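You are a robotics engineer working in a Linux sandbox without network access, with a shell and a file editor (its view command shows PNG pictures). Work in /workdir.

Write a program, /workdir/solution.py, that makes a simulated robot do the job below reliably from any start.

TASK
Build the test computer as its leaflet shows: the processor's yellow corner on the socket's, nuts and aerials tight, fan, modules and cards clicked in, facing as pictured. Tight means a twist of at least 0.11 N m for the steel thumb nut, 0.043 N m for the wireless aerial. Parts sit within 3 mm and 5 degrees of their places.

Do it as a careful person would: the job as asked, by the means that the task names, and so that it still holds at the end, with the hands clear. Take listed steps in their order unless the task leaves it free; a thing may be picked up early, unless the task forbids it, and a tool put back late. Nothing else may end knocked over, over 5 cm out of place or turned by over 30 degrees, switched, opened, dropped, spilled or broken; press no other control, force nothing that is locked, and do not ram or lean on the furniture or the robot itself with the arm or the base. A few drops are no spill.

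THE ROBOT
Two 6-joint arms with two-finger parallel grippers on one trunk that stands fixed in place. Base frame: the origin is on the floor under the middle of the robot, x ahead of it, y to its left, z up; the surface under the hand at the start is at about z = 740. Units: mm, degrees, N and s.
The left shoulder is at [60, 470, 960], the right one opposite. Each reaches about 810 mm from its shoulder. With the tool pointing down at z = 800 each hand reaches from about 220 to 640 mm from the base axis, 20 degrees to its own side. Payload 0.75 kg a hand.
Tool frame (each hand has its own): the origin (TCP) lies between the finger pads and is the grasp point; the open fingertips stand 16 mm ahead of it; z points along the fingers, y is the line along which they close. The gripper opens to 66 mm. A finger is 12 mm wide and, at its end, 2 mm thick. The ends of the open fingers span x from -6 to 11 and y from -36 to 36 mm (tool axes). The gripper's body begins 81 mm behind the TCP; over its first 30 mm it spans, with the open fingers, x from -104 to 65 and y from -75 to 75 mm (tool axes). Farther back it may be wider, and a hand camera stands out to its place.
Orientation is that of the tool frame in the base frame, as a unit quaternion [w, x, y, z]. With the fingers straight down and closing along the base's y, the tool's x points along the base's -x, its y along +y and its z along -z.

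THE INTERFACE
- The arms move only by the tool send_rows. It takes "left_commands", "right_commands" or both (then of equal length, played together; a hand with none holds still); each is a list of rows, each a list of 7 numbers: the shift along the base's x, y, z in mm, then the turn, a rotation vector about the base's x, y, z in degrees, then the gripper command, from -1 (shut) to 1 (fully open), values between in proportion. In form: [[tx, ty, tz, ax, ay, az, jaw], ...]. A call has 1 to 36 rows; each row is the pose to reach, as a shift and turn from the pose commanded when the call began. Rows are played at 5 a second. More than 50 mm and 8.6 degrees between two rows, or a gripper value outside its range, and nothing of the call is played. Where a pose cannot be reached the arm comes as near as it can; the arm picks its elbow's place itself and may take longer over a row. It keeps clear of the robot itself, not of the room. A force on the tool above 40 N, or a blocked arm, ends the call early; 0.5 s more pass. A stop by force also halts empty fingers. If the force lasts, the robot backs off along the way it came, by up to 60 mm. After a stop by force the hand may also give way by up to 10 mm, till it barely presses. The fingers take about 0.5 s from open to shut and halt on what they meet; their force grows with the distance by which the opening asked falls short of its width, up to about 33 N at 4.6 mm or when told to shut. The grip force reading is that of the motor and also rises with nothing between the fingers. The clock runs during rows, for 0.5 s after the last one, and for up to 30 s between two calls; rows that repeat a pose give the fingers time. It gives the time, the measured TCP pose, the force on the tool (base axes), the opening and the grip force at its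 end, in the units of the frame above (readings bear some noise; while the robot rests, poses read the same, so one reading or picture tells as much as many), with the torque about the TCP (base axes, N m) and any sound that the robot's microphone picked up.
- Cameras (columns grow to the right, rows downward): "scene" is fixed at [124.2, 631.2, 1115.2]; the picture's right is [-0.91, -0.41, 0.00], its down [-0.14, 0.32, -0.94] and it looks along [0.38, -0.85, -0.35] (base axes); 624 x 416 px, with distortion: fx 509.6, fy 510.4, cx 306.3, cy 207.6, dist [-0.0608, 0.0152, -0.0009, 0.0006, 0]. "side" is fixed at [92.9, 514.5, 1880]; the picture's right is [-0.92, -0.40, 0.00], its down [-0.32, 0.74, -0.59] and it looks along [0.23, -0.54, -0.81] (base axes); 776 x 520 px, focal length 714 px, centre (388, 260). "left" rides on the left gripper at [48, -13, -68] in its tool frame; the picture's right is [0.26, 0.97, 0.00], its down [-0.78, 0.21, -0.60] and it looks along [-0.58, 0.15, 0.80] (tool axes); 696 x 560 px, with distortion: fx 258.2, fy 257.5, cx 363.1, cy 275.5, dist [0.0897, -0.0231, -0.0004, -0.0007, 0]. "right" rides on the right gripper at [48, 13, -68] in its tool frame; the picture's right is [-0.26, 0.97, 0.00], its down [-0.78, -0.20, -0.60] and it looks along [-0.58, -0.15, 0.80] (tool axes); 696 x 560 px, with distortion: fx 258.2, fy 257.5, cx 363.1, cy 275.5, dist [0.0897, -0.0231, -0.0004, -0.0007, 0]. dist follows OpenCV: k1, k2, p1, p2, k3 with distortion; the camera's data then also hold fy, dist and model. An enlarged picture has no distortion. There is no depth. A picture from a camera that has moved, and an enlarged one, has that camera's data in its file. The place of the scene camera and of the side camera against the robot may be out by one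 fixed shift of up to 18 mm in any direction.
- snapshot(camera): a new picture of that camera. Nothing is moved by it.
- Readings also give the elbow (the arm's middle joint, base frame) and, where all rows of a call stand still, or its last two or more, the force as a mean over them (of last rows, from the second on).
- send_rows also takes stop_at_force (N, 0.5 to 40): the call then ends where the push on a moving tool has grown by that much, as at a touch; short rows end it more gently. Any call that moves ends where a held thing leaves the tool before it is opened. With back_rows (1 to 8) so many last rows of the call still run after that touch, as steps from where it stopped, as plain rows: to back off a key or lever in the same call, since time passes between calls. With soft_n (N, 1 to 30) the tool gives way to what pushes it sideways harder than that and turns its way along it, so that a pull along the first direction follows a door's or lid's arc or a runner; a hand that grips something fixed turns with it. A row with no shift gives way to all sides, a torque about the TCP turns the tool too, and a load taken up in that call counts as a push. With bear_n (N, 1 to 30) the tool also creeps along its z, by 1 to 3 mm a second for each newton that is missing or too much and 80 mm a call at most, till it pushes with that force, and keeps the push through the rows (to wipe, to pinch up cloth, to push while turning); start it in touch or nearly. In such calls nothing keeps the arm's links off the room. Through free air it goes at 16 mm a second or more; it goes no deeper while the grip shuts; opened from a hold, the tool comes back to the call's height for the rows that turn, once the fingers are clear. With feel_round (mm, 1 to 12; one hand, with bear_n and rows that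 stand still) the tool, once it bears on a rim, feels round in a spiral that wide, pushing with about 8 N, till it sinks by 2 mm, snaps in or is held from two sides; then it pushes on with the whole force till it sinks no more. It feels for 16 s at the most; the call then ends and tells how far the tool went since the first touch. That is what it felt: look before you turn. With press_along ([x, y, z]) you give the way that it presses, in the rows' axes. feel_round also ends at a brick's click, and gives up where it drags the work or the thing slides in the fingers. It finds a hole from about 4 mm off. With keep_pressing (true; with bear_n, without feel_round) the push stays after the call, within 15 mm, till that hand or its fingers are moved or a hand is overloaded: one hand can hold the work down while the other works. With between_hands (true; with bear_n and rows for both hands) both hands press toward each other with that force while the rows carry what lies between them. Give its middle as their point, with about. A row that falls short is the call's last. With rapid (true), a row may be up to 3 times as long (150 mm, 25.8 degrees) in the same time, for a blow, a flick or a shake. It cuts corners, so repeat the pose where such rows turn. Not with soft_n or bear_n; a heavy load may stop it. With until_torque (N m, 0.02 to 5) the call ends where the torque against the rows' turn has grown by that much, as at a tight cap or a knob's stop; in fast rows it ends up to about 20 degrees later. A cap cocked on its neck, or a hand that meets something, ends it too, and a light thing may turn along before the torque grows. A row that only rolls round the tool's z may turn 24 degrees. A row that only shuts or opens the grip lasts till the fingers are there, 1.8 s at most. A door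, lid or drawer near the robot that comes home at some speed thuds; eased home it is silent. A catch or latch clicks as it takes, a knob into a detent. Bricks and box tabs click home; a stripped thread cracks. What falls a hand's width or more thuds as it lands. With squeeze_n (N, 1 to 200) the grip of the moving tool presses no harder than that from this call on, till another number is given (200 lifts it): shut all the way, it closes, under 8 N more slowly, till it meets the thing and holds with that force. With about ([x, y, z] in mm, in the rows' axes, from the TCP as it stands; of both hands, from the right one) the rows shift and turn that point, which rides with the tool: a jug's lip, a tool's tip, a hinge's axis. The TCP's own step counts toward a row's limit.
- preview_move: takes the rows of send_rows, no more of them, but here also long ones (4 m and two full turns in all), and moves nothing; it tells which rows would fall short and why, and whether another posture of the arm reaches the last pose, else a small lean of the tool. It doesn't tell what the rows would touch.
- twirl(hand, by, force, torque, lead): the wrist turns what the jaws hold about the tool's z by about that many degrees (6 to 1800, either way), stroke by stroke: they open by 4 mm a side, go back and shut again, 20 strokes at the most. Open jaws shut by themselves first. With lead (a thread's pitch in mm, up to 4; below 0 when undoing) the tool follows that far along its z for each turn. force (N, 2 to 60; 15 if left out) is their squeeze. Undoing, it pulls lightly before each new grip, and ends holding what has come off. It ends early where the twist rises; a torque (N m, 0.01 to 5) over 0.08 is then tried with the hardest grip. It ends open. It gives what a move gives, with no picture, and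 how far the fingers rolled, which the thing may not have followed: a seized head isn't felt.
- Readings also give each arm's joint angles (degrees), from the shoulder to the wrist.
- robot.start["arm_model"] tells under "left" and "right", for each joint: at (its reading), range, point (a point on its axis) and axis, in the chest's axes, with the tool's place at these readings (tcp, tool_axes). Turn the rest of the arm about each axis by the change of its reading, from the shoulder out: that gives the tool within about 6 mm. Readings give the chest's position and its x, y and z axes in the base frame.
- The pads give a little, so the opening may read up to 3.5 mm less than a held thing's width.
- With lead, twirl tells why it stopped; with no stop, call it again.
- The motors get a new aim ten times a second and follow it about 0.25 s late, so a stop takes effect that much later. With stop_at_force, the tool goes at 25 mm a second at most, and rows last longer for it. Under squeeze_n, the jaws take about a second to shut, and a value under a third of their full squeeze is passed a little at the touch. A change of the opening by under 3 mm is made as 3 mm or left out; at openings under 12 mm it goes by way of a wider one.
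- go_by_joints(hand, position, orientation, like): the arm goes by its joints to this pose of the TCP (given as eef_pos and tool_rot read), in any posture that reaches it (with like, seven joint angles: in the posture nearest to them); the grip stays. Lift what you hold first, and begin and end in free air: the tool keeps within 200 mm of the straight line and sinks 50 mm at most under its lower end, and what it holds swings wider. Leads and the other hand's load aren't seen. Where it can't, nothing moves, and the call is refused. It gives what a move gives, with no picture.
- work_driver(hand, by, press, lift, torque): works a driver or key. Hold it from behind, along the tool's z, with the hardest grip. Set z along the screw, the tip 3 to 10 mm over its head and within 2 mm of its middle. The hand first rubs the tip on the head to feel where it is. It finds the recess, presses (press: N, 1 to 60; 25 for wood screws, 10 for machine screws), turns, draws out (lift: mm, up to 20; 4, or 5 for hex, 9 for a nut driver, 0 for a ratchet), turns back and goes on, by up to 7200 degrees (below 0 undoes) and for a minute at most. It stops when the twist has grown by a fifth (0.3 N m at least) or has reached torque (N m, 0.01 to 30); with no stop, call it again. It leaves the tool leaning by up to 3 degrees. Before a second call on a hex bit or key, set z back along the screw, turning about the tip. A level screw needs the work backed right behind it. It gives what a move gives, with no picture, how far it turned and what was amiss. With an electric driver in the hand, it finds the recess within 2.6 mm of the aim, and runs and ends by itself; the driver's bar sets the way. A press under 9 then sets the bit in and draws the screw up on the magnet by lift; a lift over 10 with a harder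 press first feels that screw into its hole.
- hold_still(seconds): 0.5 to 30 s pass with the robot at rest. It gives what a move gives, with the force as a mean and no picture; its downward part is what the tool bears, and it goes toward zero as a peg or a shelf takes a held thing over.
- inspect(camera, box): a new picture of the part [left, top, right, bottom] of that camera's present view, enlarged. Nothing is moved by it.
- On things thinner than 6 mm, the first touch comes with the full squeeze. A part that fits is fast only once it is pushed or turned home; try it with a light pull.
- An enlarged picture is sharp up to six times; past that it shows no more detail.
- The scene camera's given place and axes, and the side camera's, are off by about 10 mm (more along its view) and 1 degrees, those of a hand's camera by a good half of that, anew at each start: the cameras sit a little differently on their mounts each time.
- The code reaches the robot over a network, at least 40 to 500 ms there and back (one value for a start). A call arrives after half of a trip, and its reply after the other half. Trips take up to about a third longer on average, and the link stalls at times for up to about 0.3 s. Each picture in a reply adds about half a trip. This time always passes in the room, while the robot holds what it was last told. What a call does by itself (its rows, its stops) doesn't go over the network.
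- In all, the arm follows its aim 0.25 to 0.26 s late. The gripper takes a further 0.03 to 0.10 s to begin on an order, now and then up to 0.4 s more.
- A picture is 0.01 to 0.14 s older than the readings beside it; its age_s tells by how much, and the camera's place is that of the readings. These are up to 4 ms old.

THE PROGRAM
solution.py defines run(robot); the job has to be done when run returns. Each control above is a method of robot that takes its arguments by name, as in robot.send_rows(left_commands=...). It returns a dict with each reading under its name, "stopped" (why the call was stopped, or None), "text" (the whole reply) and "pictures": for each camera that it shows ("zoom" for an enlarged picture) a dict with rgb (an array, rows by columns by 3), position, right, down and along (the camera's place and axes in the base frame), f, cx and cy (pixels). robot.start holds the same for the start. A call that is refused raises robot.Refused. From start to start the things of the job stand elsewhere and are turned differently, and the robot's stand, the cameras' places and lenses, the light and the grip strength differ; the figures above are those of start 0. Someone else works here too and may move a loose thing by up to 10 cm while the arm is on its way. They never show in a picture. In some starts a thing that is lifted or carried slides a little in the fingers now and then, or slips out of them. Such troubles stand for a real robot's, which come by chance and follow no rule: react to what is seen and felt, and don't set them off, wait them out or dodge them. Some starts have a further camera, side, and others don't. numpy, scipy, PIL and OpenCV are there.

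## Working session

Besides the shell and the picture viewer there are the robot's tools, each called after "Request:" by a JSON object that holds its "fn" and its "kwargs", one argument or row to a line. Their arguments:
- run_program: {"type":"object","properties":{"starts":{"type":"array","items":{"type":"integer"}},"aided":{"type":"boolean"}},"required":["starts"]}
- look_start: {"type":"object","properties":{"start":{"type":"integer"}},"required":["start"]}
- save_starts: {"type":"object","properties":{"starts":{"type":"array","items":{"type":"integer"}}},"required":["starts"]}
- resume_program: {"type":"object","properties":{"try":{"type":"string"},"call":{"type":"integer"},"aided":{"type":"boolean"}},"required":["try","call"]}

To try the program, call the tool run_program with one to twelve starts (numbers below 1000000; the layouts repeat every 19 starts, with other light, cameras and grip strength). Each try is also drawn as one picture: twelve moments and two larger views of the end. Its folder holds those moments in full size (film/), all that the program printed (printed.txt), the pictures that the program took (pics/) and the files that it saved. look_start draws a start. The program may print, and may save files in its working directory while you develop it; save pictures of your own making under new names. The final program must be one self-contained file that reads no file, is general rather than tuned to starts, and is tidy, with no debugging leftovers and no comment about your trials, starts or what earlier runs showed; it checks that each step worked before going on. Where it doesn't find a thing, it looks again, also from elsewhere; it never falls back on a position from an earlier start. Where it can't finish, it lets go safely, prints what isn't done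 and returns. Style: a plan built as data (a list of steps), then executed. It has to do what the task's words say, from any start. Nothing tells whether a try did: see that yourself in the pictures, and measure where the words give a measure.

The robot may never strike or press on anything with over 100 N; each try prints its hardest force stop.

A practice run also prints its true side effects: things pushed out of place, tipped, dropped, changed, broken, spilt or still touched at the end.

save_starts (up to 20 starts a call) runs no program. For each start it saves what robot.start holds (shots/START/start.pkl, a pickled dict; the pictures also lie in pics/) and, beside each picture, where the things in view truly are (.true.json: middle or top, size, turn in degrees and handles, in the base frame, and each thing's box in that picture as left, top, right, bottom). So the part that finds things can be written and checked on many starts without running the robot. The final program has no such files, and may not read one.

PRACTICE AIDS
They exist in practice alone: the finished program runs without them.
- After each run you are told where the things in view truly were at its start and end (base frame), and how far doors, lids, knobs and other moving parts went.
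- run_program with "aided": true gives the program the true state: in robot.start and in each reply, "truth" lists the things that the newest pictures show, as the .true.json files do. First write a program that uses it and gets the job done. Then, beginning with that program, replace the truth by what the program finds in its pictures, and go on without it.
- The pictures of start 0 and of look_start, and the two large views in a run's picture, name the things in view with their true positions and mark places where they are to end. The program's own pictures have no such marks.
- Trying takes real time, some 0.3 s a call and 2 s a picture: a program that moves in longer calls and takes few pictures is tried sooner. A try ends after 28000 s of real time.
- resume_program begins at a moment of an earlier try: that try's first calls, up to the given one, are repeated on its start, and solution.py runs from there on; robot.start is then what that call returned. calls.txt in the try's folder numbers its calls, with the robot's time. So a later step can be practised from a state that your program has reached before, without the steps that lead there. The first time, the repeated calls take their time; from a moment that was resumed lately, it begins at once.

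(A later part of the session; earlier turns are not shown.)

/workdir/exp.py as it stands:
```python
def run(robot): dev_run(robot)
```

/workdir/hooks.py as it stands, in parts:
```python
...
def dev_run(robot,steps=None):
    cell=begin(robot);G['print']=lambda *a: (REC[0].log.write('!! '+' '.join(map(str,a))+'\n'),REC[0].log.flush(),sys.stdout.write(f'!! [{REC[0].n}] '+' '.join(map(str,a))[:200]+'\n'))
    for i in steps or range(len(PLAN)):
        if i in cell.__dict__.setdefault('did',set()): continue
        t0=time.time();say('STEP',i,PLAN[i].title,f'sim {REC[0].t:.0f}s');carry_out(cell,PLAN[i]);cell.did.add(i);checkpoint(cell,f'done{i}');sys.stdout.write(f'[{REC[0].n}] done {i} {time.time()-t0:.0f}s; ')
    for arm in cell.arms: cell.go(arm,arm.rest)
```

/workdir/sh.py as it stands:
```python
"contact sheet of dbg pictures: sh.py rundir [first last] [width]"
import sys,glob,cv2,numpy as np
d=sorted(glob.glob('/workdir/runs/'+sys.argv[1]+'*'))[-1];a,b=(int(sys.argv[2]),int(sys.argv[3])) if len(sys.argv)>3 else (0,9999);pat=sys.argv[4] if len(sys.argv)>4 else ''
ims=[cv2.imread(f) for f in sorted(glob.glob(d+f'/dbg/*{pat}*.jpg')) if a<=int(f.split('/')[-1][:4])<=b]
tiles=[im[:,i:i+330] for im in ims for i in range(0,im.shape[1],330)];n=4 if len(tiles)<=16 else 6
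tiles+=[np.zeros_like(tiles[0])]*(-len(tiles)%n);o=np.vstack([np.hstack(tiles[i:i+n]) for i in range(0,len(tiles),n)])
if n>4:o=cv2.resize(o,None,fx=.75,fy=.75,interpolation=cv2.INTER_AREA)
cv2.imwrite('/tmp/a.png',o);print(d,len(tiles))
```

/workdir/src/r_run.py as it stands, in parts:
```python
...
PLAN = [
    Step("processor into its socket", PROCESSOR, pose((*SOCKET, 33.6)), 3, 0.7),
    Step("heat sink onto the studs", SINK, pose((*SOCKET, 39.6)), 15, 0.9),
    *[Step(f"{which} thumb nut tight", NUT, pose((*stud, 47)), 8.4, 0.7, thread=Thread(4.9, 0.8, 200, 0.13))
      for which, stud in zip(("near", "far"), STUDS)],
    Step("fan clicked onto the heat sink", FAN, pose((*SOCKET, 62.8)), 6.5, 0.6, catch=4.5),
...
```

Request:
{"fn": "run_program", "kwargs": {
  "starts": [9,0]
}}

```text
start 9: the program crashed; ended at 866 s after 410 calls; force stops 0; side effects: none; picture: runs/033_start9/film.png
truly, at the start (base frame, mm): processor middle [320.0, 280.0, 765.0], turned -90.0 degrees; copper heat sink middle [419.0, 459.0, 763.0], turned -14.0 degrees; steel thumb nut middle [258.0, 341.0, 747.0], turned -152.0 degrees; steel thumb nut middle [606.0, 294.0, 748.0], turned 167.0 degrees; cooler fan middle [558.0, 489.0, 747.0], turned -113.0 degrees; red memory stick middle [495.0, -105.0, 773.0], turned -90.0 degrees; red memory stick middle [495.0, -150.0, 773.0], turned -90.0 degrees; yellow power module middle [596.0, -202.0, 747.0], turned -1.0 degrees; orange drive module middle [450.0, -215.0, 778.0], turned -90.0 degrees; graphics card middle [563.0, -297.0, 755.0], turned -165.0 degrees; blue sound card middle [315.0, -172.0, 780.0], turned -90.0 degrees; wireless aerial middle [540.0, 400.0, 803.0], turned -90.0 degrees; wireless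 aerial middle [485.0, 345.0, 803.0], turned -90.0 degrees; test bench mainboard middle [440.0, 80.0, 774.0], turned -90.0 degrees; computer parts board middle [425.0, 80.0, 751.0], turned -90.0 degrees
truly, at the end (base frame, mm): processor middle [476.0, 118.0, 776.0], turned -90.0 degrees; copper heat sink middle [475.0, 118.0, 794.0], turned 90.0 degrees; steel thumb nut middle [258.0, 341.0, 747.0], turned -152.0 degrees; steel thumb nut middle [416.0, 119.0, 794.0], turned 52.0 degrees; cooler fan middle [558.0, 489.0, 747.0], turned -113.0 degrees; red memory stick middle [495.0, -104.0, 773.0], turned -90.0 degrees; red memory stick middle [495.0, -149.0, 773.0], turned -90.0 degrees; yellow power module middle [596.0, -202.0, 747.0], turned -1.0 degrees; orange drive module middle [450.0, -214.0, 778.0], turned -90.0 degrees; graphics card middle [563.0, -297.0, 755.0], turned -165.0 degrees; blue sound card middle [315.0, -171.0, 780.0], turned -90.0 degrees; wireless aerial middle [539.0, 401.0, 803.0], turned -90.0 degrees; wireless aerial middle [484.0, 346.0, 803.0], turned -90.0 degrees; test bench mainboard middle [439.0, 82.0, 774.0], turned -90.0 degrees; computer parts board middle [425.0, 81.0, 751.0], turned -90.0 degrees
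[116] done 0 53s; [162] done 1 54s; [334] done 2 254s; !! [344] far thumb nut tight: there is no room to hold the thumb nut
!! [353] far thumb nut tight: there is no room to hold the thumb nut
!! [363] far thumb nut tight: there is no room to hold the thumb nut
!! [372] far thumb nut tight: there is no room to hold the thumb nut
!! [382] far thumb nut tight: there is no room to hold the thumb nut
!! [391] far thumb nut tight: there is no room to hold the thumb nut
!! [401] far thumb nut tight: there is no room to hold the thumb nut
!! [410] far thumb nut tight: there is no room to hold the thumb nut
Traceback (most recent call last):
  File "solution.py", line 2422, in run
    def run(robot): dev_run(robot)
                    ~~~~~~~^^^^^^^
  File "hooks", line 133, in dev_run
  File "solution.py", line 2406, in carry_out
    raise Setback("it has failed too often")
<run_path>.Setback: it has failed too often

start 0: the program crashed; ended at 1947 s after 1026 calls; force stops 0; side effects: none; picture: runs/033_start0/film.png
truly, at the start (base frame, mm): processor middle [320.0, 80.0, 765.0], turned -90.0 degrees; copper heat sink middle [299.0, 169.0, 767.0], turned -71.0 degrees; steel thumb nut middle [542.0, 106.0, 759.0], turned -170.0 degrees; steel thumb nut middle [590.0, -116.0, 748.0], turned -131.0 degrees; cooler fan middle [400.0, 80.0, 759.0], turned -90.0 degrees; red memory stick middle [495.0, -305.0, 773.0], turned -90.0 degrees; red memory stick middle [495.0, -350.0, 773.0], turned -90.0 degrees; yellow power module middle [528.0, -475.0, 756.0], turned -90.0 degrees; orange drive module middle [450.0, -415.0, 778.0], turned -90.0 degrees; graphics card middle [334.0, -472.0, 760.0], turned 162.0 degrees; blue sound card middle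 [315.0, -372.0, 780.0], turned -90.0 degrees; wireless aerial middle [540.0, 200.0, 803.0], turned -90.0 degrees; wireless aerial middle [485.0, 145.0, 803.0], turned -90.0 degrees; test bench mainboard middle [440.0, -120.0, 774.0], turned -90.0 degrees; computer parts board middle [425.0, -120.0, 751.0], turned -90.0 degrees; test computer leaflet middle [751.0, -116.0, 873.0], turned -99.0 degrees
truly, at the end (base frame, mm): processor middle [476.0, -83.0, 776.0], turned -90.0 degrees; copper heat sink middle [476.0, -84.0, 794.0], turned -90.0 degrees; steel thumb nut middle [536.0, -83.0, 794.0], turned -105.0 degrees; steel thumb nut middle [416.0, -83.0, 794.0], turned -94.0 degrees; cooler fan middle [476.0, -84.0, 810.0], turned 179.0 degrees; red memory stick middle [475.0, -15.0, 790.0], turned 90.0 degrees; red memory stick middle [476.0, -151.0, 790.0], turned -90.0 degrees; yellow power module middle [528.0, -479.0, 754.0], turned -90.0 degrees; orange drive module middle [459.0, -242.0, 765.0], turned 100.0 degrees; graphics card middle [333.0, -477.0, 759.0], turned 163.0 degrees; blue sound card middle [315.0, -372.0, 780.0], turned -90.0 degrees; wireless aerial middle [540.0, 200.0, 803.0], turned -90.0 degrees; wireless aerial middle [485.0, 145.0, 803.0], turned -90.0 degrees; test bench mainboard middle [440.0, -120.0, 774.0], turned -90.0 degrees; computer parts board middle [425.0, -120.0, 751.0], turned -90.0 degrees; test computer leaflet middle [751.0, -116.0, 873.0], turned -99.0 degrees
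[126] done 0 45s; [171] done 1 42s; !! [224] near thumb nut tight: the left hand did not get hold of the thumb nut
!! [256] near thumb nut tight: the left hand did not get hold of the thumb nut
!! [287] near thumb nut tight: the left hand did not get hold of the thumb nut
[450] done 2 389s; [749] done 3 319s; [796] done 4 56s; [836] done 5 54s; [880] done 6 47s; !! [945] orange module clicked in: the orange module has not clicked in
!! [958] orange module clicked in: there is no room to hold the orange module
!! [994] orange module clicked in: there is no room to hold the orange module
!! [1000] orange module clicked in: there is no room to hold the orange module
!! [1007] orange module clicked in: there is no room to hold the orange module
!! [1013] orange module clicked in: there is no room to hold the orange module
!! [1020] orange module clicked in: there is no room to hold the orange module
!! [1026] orange module clicked in: there is no room to hold the orange module
Traceback (most recent call last):
  File "solution.py", line 2422, in run
    def run(robot): dev_run(robot)
                    ~~~~~~~^^^^^^^
  File "hooks", line 133, in dev_run
  File "solution.py", line 2406, in carry_out
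    raise Setback("it has failed too often")
<run_path>.Setback: it has failed too often
```

```bash
cd /workdir && sed -n '/STEP 4/,$p' runs/033_start0/log.txt | sed 's/  */ /g' | cut -c1-150 | grep -v "measure\|find\|plan\|shut" | head -90
```

```text
[749] STEP 4 fan clicked onto the heat sink sim 1441s
[764] land 4 calls [-0.11 0.44 0.84 0.04 0.13 -0.22]
[766] take fan right tilt 20 open 66 sup 0.88 refit [-0.03 -0.22 -0.09 -0.01 -0.05 0. ] gap 51.1/52.0 miss [-0.03 1.14 0.08 0.29 -0.09 -0.34]
[769] set_in right tilt 20.19999999999999
[783] land 7 calls [ 0.16 -0.16 0.78 0.05 -0.02 -0.08]
[784] press 3 0N [-0.16 -0.74 5.28] F [-0.87 -1.29 0.9 ]
[785] press 3 0N [-0.59 -1.32 3.12] F [-0.92 -0.97 1.91]
[786] press 4 4N [-0.79 -1.08 1.01] F [0.59 0.12 8.75]
[787] press 4 8N [-0.85 -1.12 0.58] F [ 2.1 1.18 13.72]
[788] press 4 12N [-0.91 -1.25 0.2 ] F [ 3.46 0.07 15.2 ]
[789] >> send_rows heard: snap
[789] press 4 16N [-1.08 -1.29 -1.23] F [ 9.74 5.95 17.2 ]
[790] press 4 10N [-0.69 -1. -0.99] F [-2.1 -2.7 1.8]
[796] seat fan 0.84 [-0.35 -1.14 -0.05 -0.02 -0.09 -1.09]
[796] STEP 5 left memory stick clicked in sim 1521s
[809] land 4 calls [-0.12 -0.88 0.92 -0.09 -0.07 -0.15]
[811] take memory stick right tilt 21 open 27 sup 0.63 refit [ 0.28 -0.38 -0.13 -0.54 0.11 -0.1 ] gap 5.8/7.0 miss [-0.03 -0.58 0.82 0.02 -0.07 -0.17]
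[813] set_in right tilt 20.30000000000001
[823] land 3 calls [ 0.64 -0.52 0.28 0.04 -0.04 -0.03]
[824] press 3 0N [ 1.52 -0.33 6.52] F [-0.51 -1.03 2.11]
[825] press 3 0N [ 1.41 -0.43 6.02] F [-1.7 -2.47 3.19]
[826] press 3 2N [ 1.51 -0.43 5.12] F [-3.79 -5.53 4.81]
[827] press 4 4N [ 1.4 -0.43 5.02] F [-0.29 -1.15 7.06]
[828] press 4 8N [-0.37 -0.48 3.6 ] F [ 0.41 -1.26 10.81]
[829] press 4 12N [-0.87 -0.36 2.2 ] F [ 2.87 -0.27 15.63]
[830] >> send_rows heard: snap
[830] press 4 16N [-1.82 -0.26 -0.42] F [ 4.16 -0.02 19.03]
[831] press 4 10N [-0.64 -0.31 -0.34] F [-5.8 -7.4 2.4]
[836] seat memory stick 0.62 [-0.5 -1.09 0.01 -1.63 -0.06 -0.17]
[836] STEP 6 right memory stick clicked in sim 1593s
[850] land 4 calls [ 0.01 0.29 -0.05 0.08 -0.19 -0.13]
[852] take memory stick right tilt 1 open 27 sup 0.72 refit [ 0.74 -0.22 -0.15 -0.41 0.16 0.03] gap 5.8/7.0 miss [ 1.51 -0.09 0.27 0.08 -0.54 -0.35]
[854] set_in right tilt 3.1999999999999886
[867] land 8 calls [ 0.09 0.13 0.1 -0.01 0.05 0.12]
[868] press 3 0N [0.51 0. 6.21] F [-0.43 -0.32 2.48]
[869] press 3 0N [ 0.41 -0.08 5.81] F [-1.73 -1.37 4.07]
[870] press 3 2N [ 0.59 -0.09 4.62] F [-1.73 -1.23 6.19]
[871] press 4 4N [ 0.69 -0.09 4.52] F [-0.55 -0.32 8.75]
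[872] press 4 8N [ 0.3 -0.34 3.12] F [-2.64 -1.73 11.07]
[873] >> send_rows heard: snap
[873] press 4 12N [ 0.11 -0.34 -0.38] F [-1.7 -0.94 14.31]
[874] press 4 7N [-0.08 -0.16 -0.38] F [-0.5 0.5 5.9]
[880] seat memory stick 0.74 [-0.28 -0.83 -0.16 -1.23 0. 0.09]
[880] STEP 7 orange module clicked in sim 1655s
[894] land 4 calls [-0.03 -0.1 -0.02 0.1 -0.06 -0.36]
[896] take orange module right tilt 1 open 29 sup 0.70 refit [ 0.16 0.02 0.2 -0.21 -0.87 -0.8 ] gap 7.9/9.0 miss [-0.13 -0.1 0.18 0.1 -0.06 -0.36]
[899] set_in right tilt 2.5
[916] land 11 calls [ 0.27 0.77 1.76 0.16 -0.09 0. ]
[917] press 3 0N [0.82 0.97 9.66] F [-1.56 -1.14 7.02]
[918] press 3 2N [1.16 0.97 8.77] F [-1.63 -1.29 9.35]
[919] press 3 0N [1.16 0.9 8.67] F [-4.28 -3.16 9.31]
[920] press 3 2N [1.16 0.9 8.67] F [-1.04 -0.9 10.53]
[921] press 18 2N [0.69 0.79 9.56] F [1.2 1. 3.1]
[922] press 18 2N [0.6 0.83 9.66] F [6.3 3.8 1.1]
[923] press 18 2N [-0.28 0.97 9.65] F [4.4 3.8 0.7]
[932] land 4 calls [-0.46 -0.36 0.5 0.01 0.06 0.03]
[933] press 3 0N [-0.61 -1.24 4.52] F [-0.85 -0.75 1.91]
[934] press 4 4N [-0.22 -0.92 2.93] F [ 0.01 -0.63 11.73]
[935] press 4 8N [-0.12 -0.92 2.93] F [-0.52 -0.87 14.91]
[936] press 4 12N [-0.03 -0.84 2.83] F [ 0.66 0.45 19.98]
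[937] press 4 16N [ 0.16 -0.83 2.83] F [-1.1 -0.42 22.92]
[938] press 4 20N [ 0.26 -0.82 2.83] F [ 1.54 0.51 27.04]
[939] press 4 24N [ 0.54 -0.93 2.44] F [ 3.29 2.11 31.38]
[940] press 4 28N [ 1.22 -1. 2.15] F [ 2.62 1.5 34.66]
[941] press 4 31N [ 1.22 -1.09 2.15] F [-0.27 -0.83 36.17]
[942] press 4 34N [ 0.63 -0.36 0.45] F [ 2.66 1.43 36.65]
[943] press 4 20N [0.44 0.33 0.64] F [-3.4 -1.9 2.8]
!! orange module clicked in: the orange module has not clicked in
!! orange module clicked in: there is no room to hold the orange module
!! orange module clicked in: there is no room to hold the orange module
!! orange module clicked in: there is no room to hold the orange module
!! orange module clicked in: there is no room to hold the orange module
!! orange module clicked in: there is no room to hold the orange module
!! orange module clicked in: there is no room to hold the orange module
!! orange module clicked in: there is no room to hold the orange module
```

```bash
cd /workdir && ./py sh.py 033_start0 880 960
```

```text
/workdir/runs/033_start0 16
```

View /tmp/a.png

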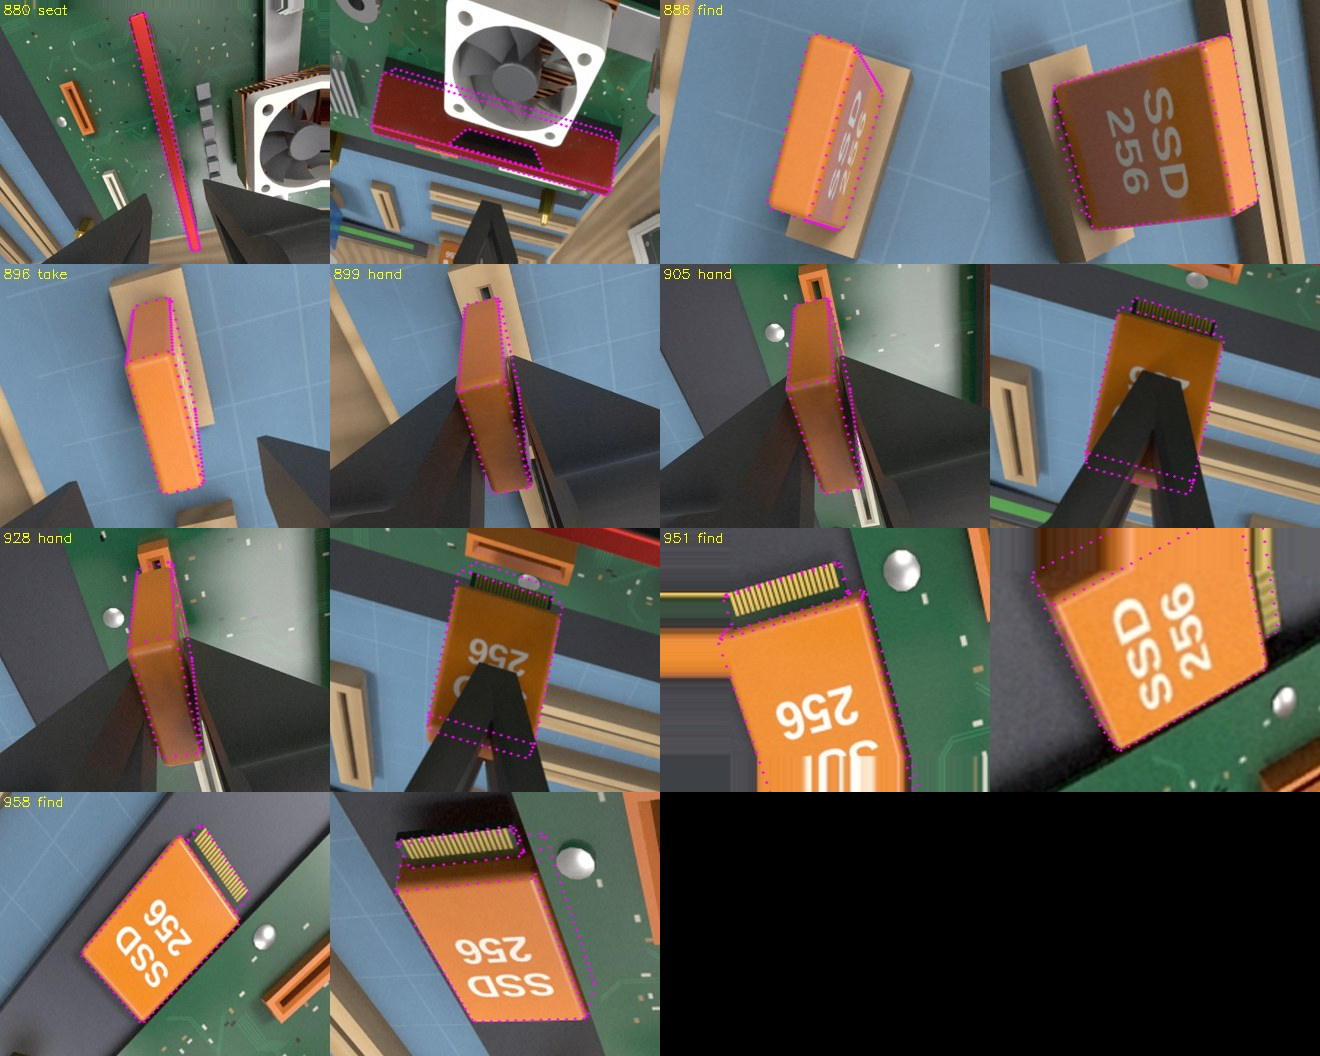

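```bash
cd /workdir && awk -F'[][]' '$2>=896 && $2<=960' runs/033_start0/log.txt | grep "measure\|find\|shut" | sed 's/  */ /g' | cut -c1-150; echo; sed -n '/STEP 2/,/STEP 4/p' runs/033_start0/log.txt | sed 's/  */ /g' | cut -c1-170 | grep -v "shut.*gap 14\|land" | head -70
```

```text
[896] shut right gap 7.9 force 33.3
[899] measure orange module sup 0.56 gap 7.8 change [-0.89 0.2 1.7 0.52 2.39 1.61] doubt [0.7]
[905] measure orange module sup 0.64 gap 7.8 change [ 0.46 0.17 -0.56 -0.19 -1.2 -1.02] doubt [0.15, 0.7]
[928] measure orange module sup 0.60 gap 7.8 change [ 0.62 -0.05 7.8 -0.48 -0.49 1.65] doubt [0.15, 0.7]
[951] find orange module 0.32 [ 19.42 -121.71 25.49] tilt 90.2 moved 53.2 121
[958] find orange module 0.31 [ 19.16 -121.6 25.82] tilt 91.1 moved 0.4 1

[171] STEP 2 near thumb nut tight sim 319s
[180] find thumb nut 0.50 [149.73 3.95 8.2 ] tilt 91.6 moved 0.4 42
[180] plan thumb nut right hand over 0.9s 15.6 R:hand over L:set in
[189] take thumb nut right tilt 31 open 22 sup 0.63 refit [-0.64 -0.42 0.3 0.06 -0.06 -0.22] gap 14.5/15.5 miss [ 0.77 0.49 0.38 0.21 -0. 0.08]
[192] measure thumb nut sup 0.59 gap 14.5 change [ 0.37 0.1 -0.71 0.37 0.01 0.73] doubt [0.7]
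[192] plan thumb nut right hand over 0.8s 10.4 R:hand over L:set in
[196] measure thumb nut sup 0.64 gap 13.9 change [-0.18 0.07 0.71 -0.05 1.74 -0.02] doubt [0.15]
[222] shut left gap 1.9 force 33.4
[224] take thumb nut left tilt 59 open 26 sup 0.63 refit [-0.01 2.06 -0.38 0.32 -0.06 0.31] gap 25.9/15.5 miss [-2.96 31.16 18.04 0.13 -0.26 -0.48]
!! near thumb nut tight: the left hand did not get hold of the thumb nut
[224] plan thumb nut right hand over 0.8s 10.2 R:hand over L:set in
[228] measure thumb nut sup 0.65 gap 13.9 change [ 0.65 -0.05 -0.6 -0.04 0.05 -0.1 ] doubt [0.7]
[254] shut left gap 2.5 force 32.5
[256] take thumb nut left tilt 64 open 26 sup 0.53 refit [-0.12 0.96 -0.51 -0.53 0.47 0.62] gap 25.5/15.5 miss [ 2.11 26.96 17.02 -0.44 0.28 -1.42]
!! near thumb nut tight: the left hand did not get hold of the thumb nut
[256] plan thumb nut right hand over 0.9s 10.5 R:hand over L:set in
[259] measure thumb nut sup 0.65 gap 13.9 change [-0.57 0.07 -0.2 -0.09 -2.69 -0.22] doubt [0.7]
[285] shut left gap 1.5 force 32.5
[287] take thumb nut left tilt 62 open 26 sup 0.51 refit [ 0.26 1.37 -0.36 -0.25 0.14 0.49] gap 25.5/15.5 miss [ 4.67 27. 17.06 0.04 0.13 -1.08]
!! near thumb nut tight: the left hand did not get hold of the thumb nut
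[287] plan thumb nut right hand over 0.8s 10.4 R:hand over L:set in
[292] measure thumb nut sup 0.63 gap 13.8 change [ 0.56 -0.17 2.05 -0.1 -3.38 -0.26] doubt [0.15]
[314] take thumb nut left tilt 60 open 26 sup 0.65 refit [ 0.21 1.13 -0.27 0.16 -0.21 0.6 ] gap 14.1/15.5 miss [-0.06 -0.22 0.11 -0.21 0.27 0.28]
[318] measure thumb nut sup 0.69 gap 13.9 change [ 1.35 -0.21 3.21 0.94 1.12 -0.57] doubt [0.15]
[318] plan thumb nut left set in 0.0s 0.5
[318] set_in left tilt 31.19999999999999
[327] measure thumb nut sup 0.55 gap 13.9 change [ 0.53 0.76 -0.16 0.43 0.1 -0.3 ] doubt [0.15, 0.15]
[331] press 3 0N [ 0.29 -1.25 7.15] F [ 0.32 -0.56 4.2 ]
[332] press 3 0N [ 0.19 -1.05 6.85] F [-2.61 4.3 6.23]
[333] press 3 2N [ 0.37 -0.97 6.53] F [-1.34 2.45 7.85]
[334] press 18 2N [-1.31 1.18 0.99] F [ 6.2 -9.2 -3.2]
[335] press 3 0N [-0.55 0.13 -0.21] F [ 0.21 -0.19 3.91]
[341] seat thumb nut 0.65 [-0.44 -0.16 -0.15 0.2 1.63 -0.04]
[341] stroke right spare 14 len 180 tilt 10.0 [-4.49 -2.59 23.24] 0.1s
[350] shut right gap 13.9 force 33.0
[410] shut right gap 13.9 force 32.7
[439] >> send_rows stopped in row 23 (right hand): the torque grew by the amount asked; the commanded pose is now the measured one
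[444] shut right gap 13.9 force 33.0
[445] >> send_rows stopped in row 4 (right hand): the torque grew by the amount asked; the commanded pose is now the measured one
[450] seat thumb nut 0.74 [-0.29 -0.46 -1.19 0.39 0.17 -0. ]
[450] STEP 3 far thumb nut tight sim 887s
[459] find thumb nut 0.40 [101.94 226.04 20.01] tilt 92.4 moved 0.9 129
[459] plan thumb nut left hand over 0.7s 14.5 L:hand over R:set in
[474] take thumb nut left tilt 17 open 26 sup 0.57 refit [ 0.13 -0.69 -0.2 0.95 0.16 0.05] gap 14.5/15.5 miss [ 1.15 0.37 0.01 0.01 -0.2 0. ]
[477] measure thumb nut sup 0.54 gap 14.5 change [-0.18 -0.42 -0.25 0.16 -0.16 -0.35] doubt [0.7]
[477] plan thumb nut left hand over 0.7s 9.2 L:hand over R:set in
[483] measure thumb nut sup 0.61 gap 14.5 change [ 0.64 -0.01 -0.58 -0.07 -0.09 -0.14] doubt [0.15]
[494] take thumb nut right tilt 71 open 26 sup 0.72 refit [-0.14 0.13 0.47 0.17 -0.03 0.93] gap 14.1/15.5 miss [-0.51 1.46 0.09 0.75 0.55 -0.02]
[498] measure thumb nut sup 0.75 gap 13.9 change [ 0.51 -0.06 0.79 -1.04 3.12 0.46] doubt [0.15]
[498] plan thumb nut right set in 0.0s 0.3
[498] set_in right tilt 23.400000000000006
[506] measure thumb nut sup 0.66 gap 13.9 change [-1.05 -0.12 0.56 -0.3 -0.23 0.01] doubt [0.7, 0.15]
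[514] press 3 0N [-0.45 0.27 8.65] F [-1.35 -0.65 1.83]
[515] press 3 0N [-0.2 0.61 6.87] F [1.21 0.66 1.75]
[516] press 3 0N [-0.21 0.31 4.47] F [-1.44 -1.48 3.94]
[517] press 3 0N [-0.02 0.32 2.18] F [-0.09 0.16 2.42]
[518] press 3 0N [-0.02 0.32 1.08] F [-0.03 0.03 2.14]
[519] press 3 0N [-0.13 0.34 0.68] F [0.12 0.21 1.73]
[525] seat thumb nut 0.68 [-0.23 -0.31 -0.54 -1.94 1.08 0.04]
[525] stroke right spare 14 len 102 tilt 20.0 [ 0.04 -0.12 24.59] 0.1s
[565] shut right gap 13.9 force 33.4
[738] >> send_rows stopped in row 16 (right hand): the torque grew by the amount asked; the commanded pose is now the measured one
[743] shut right gap 13.9 force 33.2
[744] >> send_rows stopped in row 3 (right hand): the torque grew by the amount asked; the commanded pose is now the measured one
[749] seat thumb nut 0.72 [-0.22 -0.3 -0.76 -2.16 0.57 0.01]
[749] STEP 4 fan clicked onto the heat sink sim 1441s
```

```bash
cd /workdir
./py sh.py 033_start0 171 300
```

```text
/workdir/runs/033_start0 16
```

View /tmp/a.png

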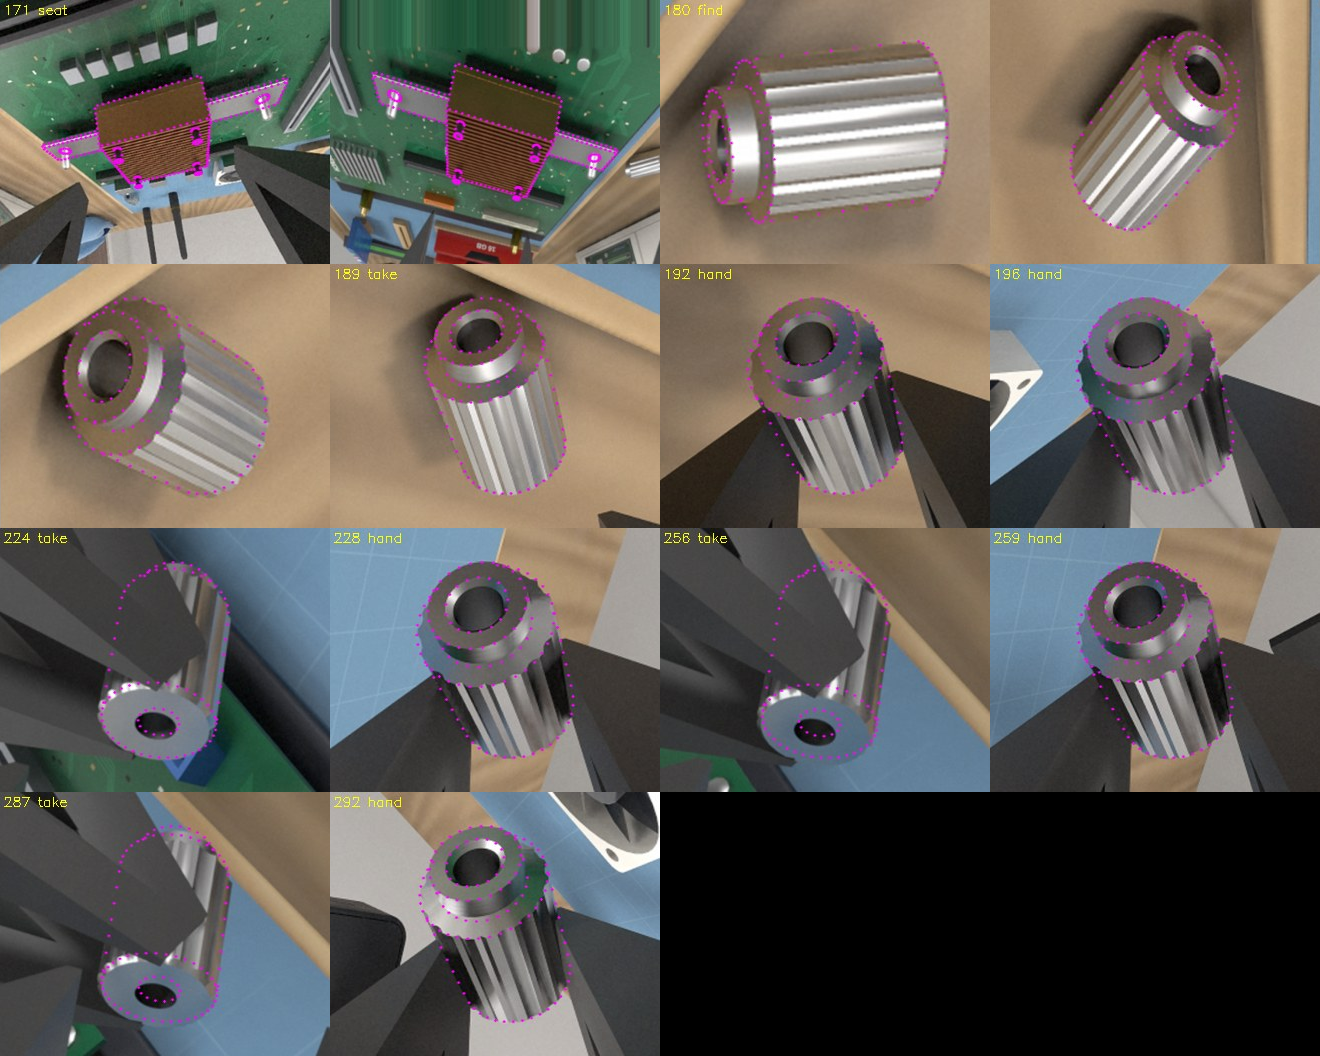

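```bash
cd /workdir && ls && wc -l src/*.py
```

```text
__pycache__
armfit.py
armlib.py
bak_src_1
bak_src_2
bak_src_3
build.py
ck.py
closeload.py
col.py
col2.py
data
dev.py
edit.py
exp.py
explib.py
fb2.py
fb3.py
fb4.py
fb5.py
fingfit.py
fingfit2.py
fitboard.py
fparts.py
ftray.py
hooks.py
kin.py
mapspecks.py
mparts.py
mv.py
offline.py
pics
py
remap.py
runs
sfm.py
sfm2.py
sh.py
shots
solution.py
src
start0
t.py
tclose.py
tplan.py
truths.py
tsearch.py
vis.py
   104 src/a_geom.py
   156 src/b_shape.py
   144 src/c_view.py
    35 src/d_fit.py
    54 src/e_board.py
    62 src/f_parts.py
    77 src/g_hand.py
   106 src/h_sight.py
   218 src/i_search.py
   163 src/j_arm.py
   294 src/k_cell.py
   120 src/l_survey.py
   130 src/m_grips.py
   142 src/n_scene.py
   186 src/o_plan.py
   191 src/p_hold.py
   145 src/q_build.py
   107 src/r_run.py
  2434 total
```

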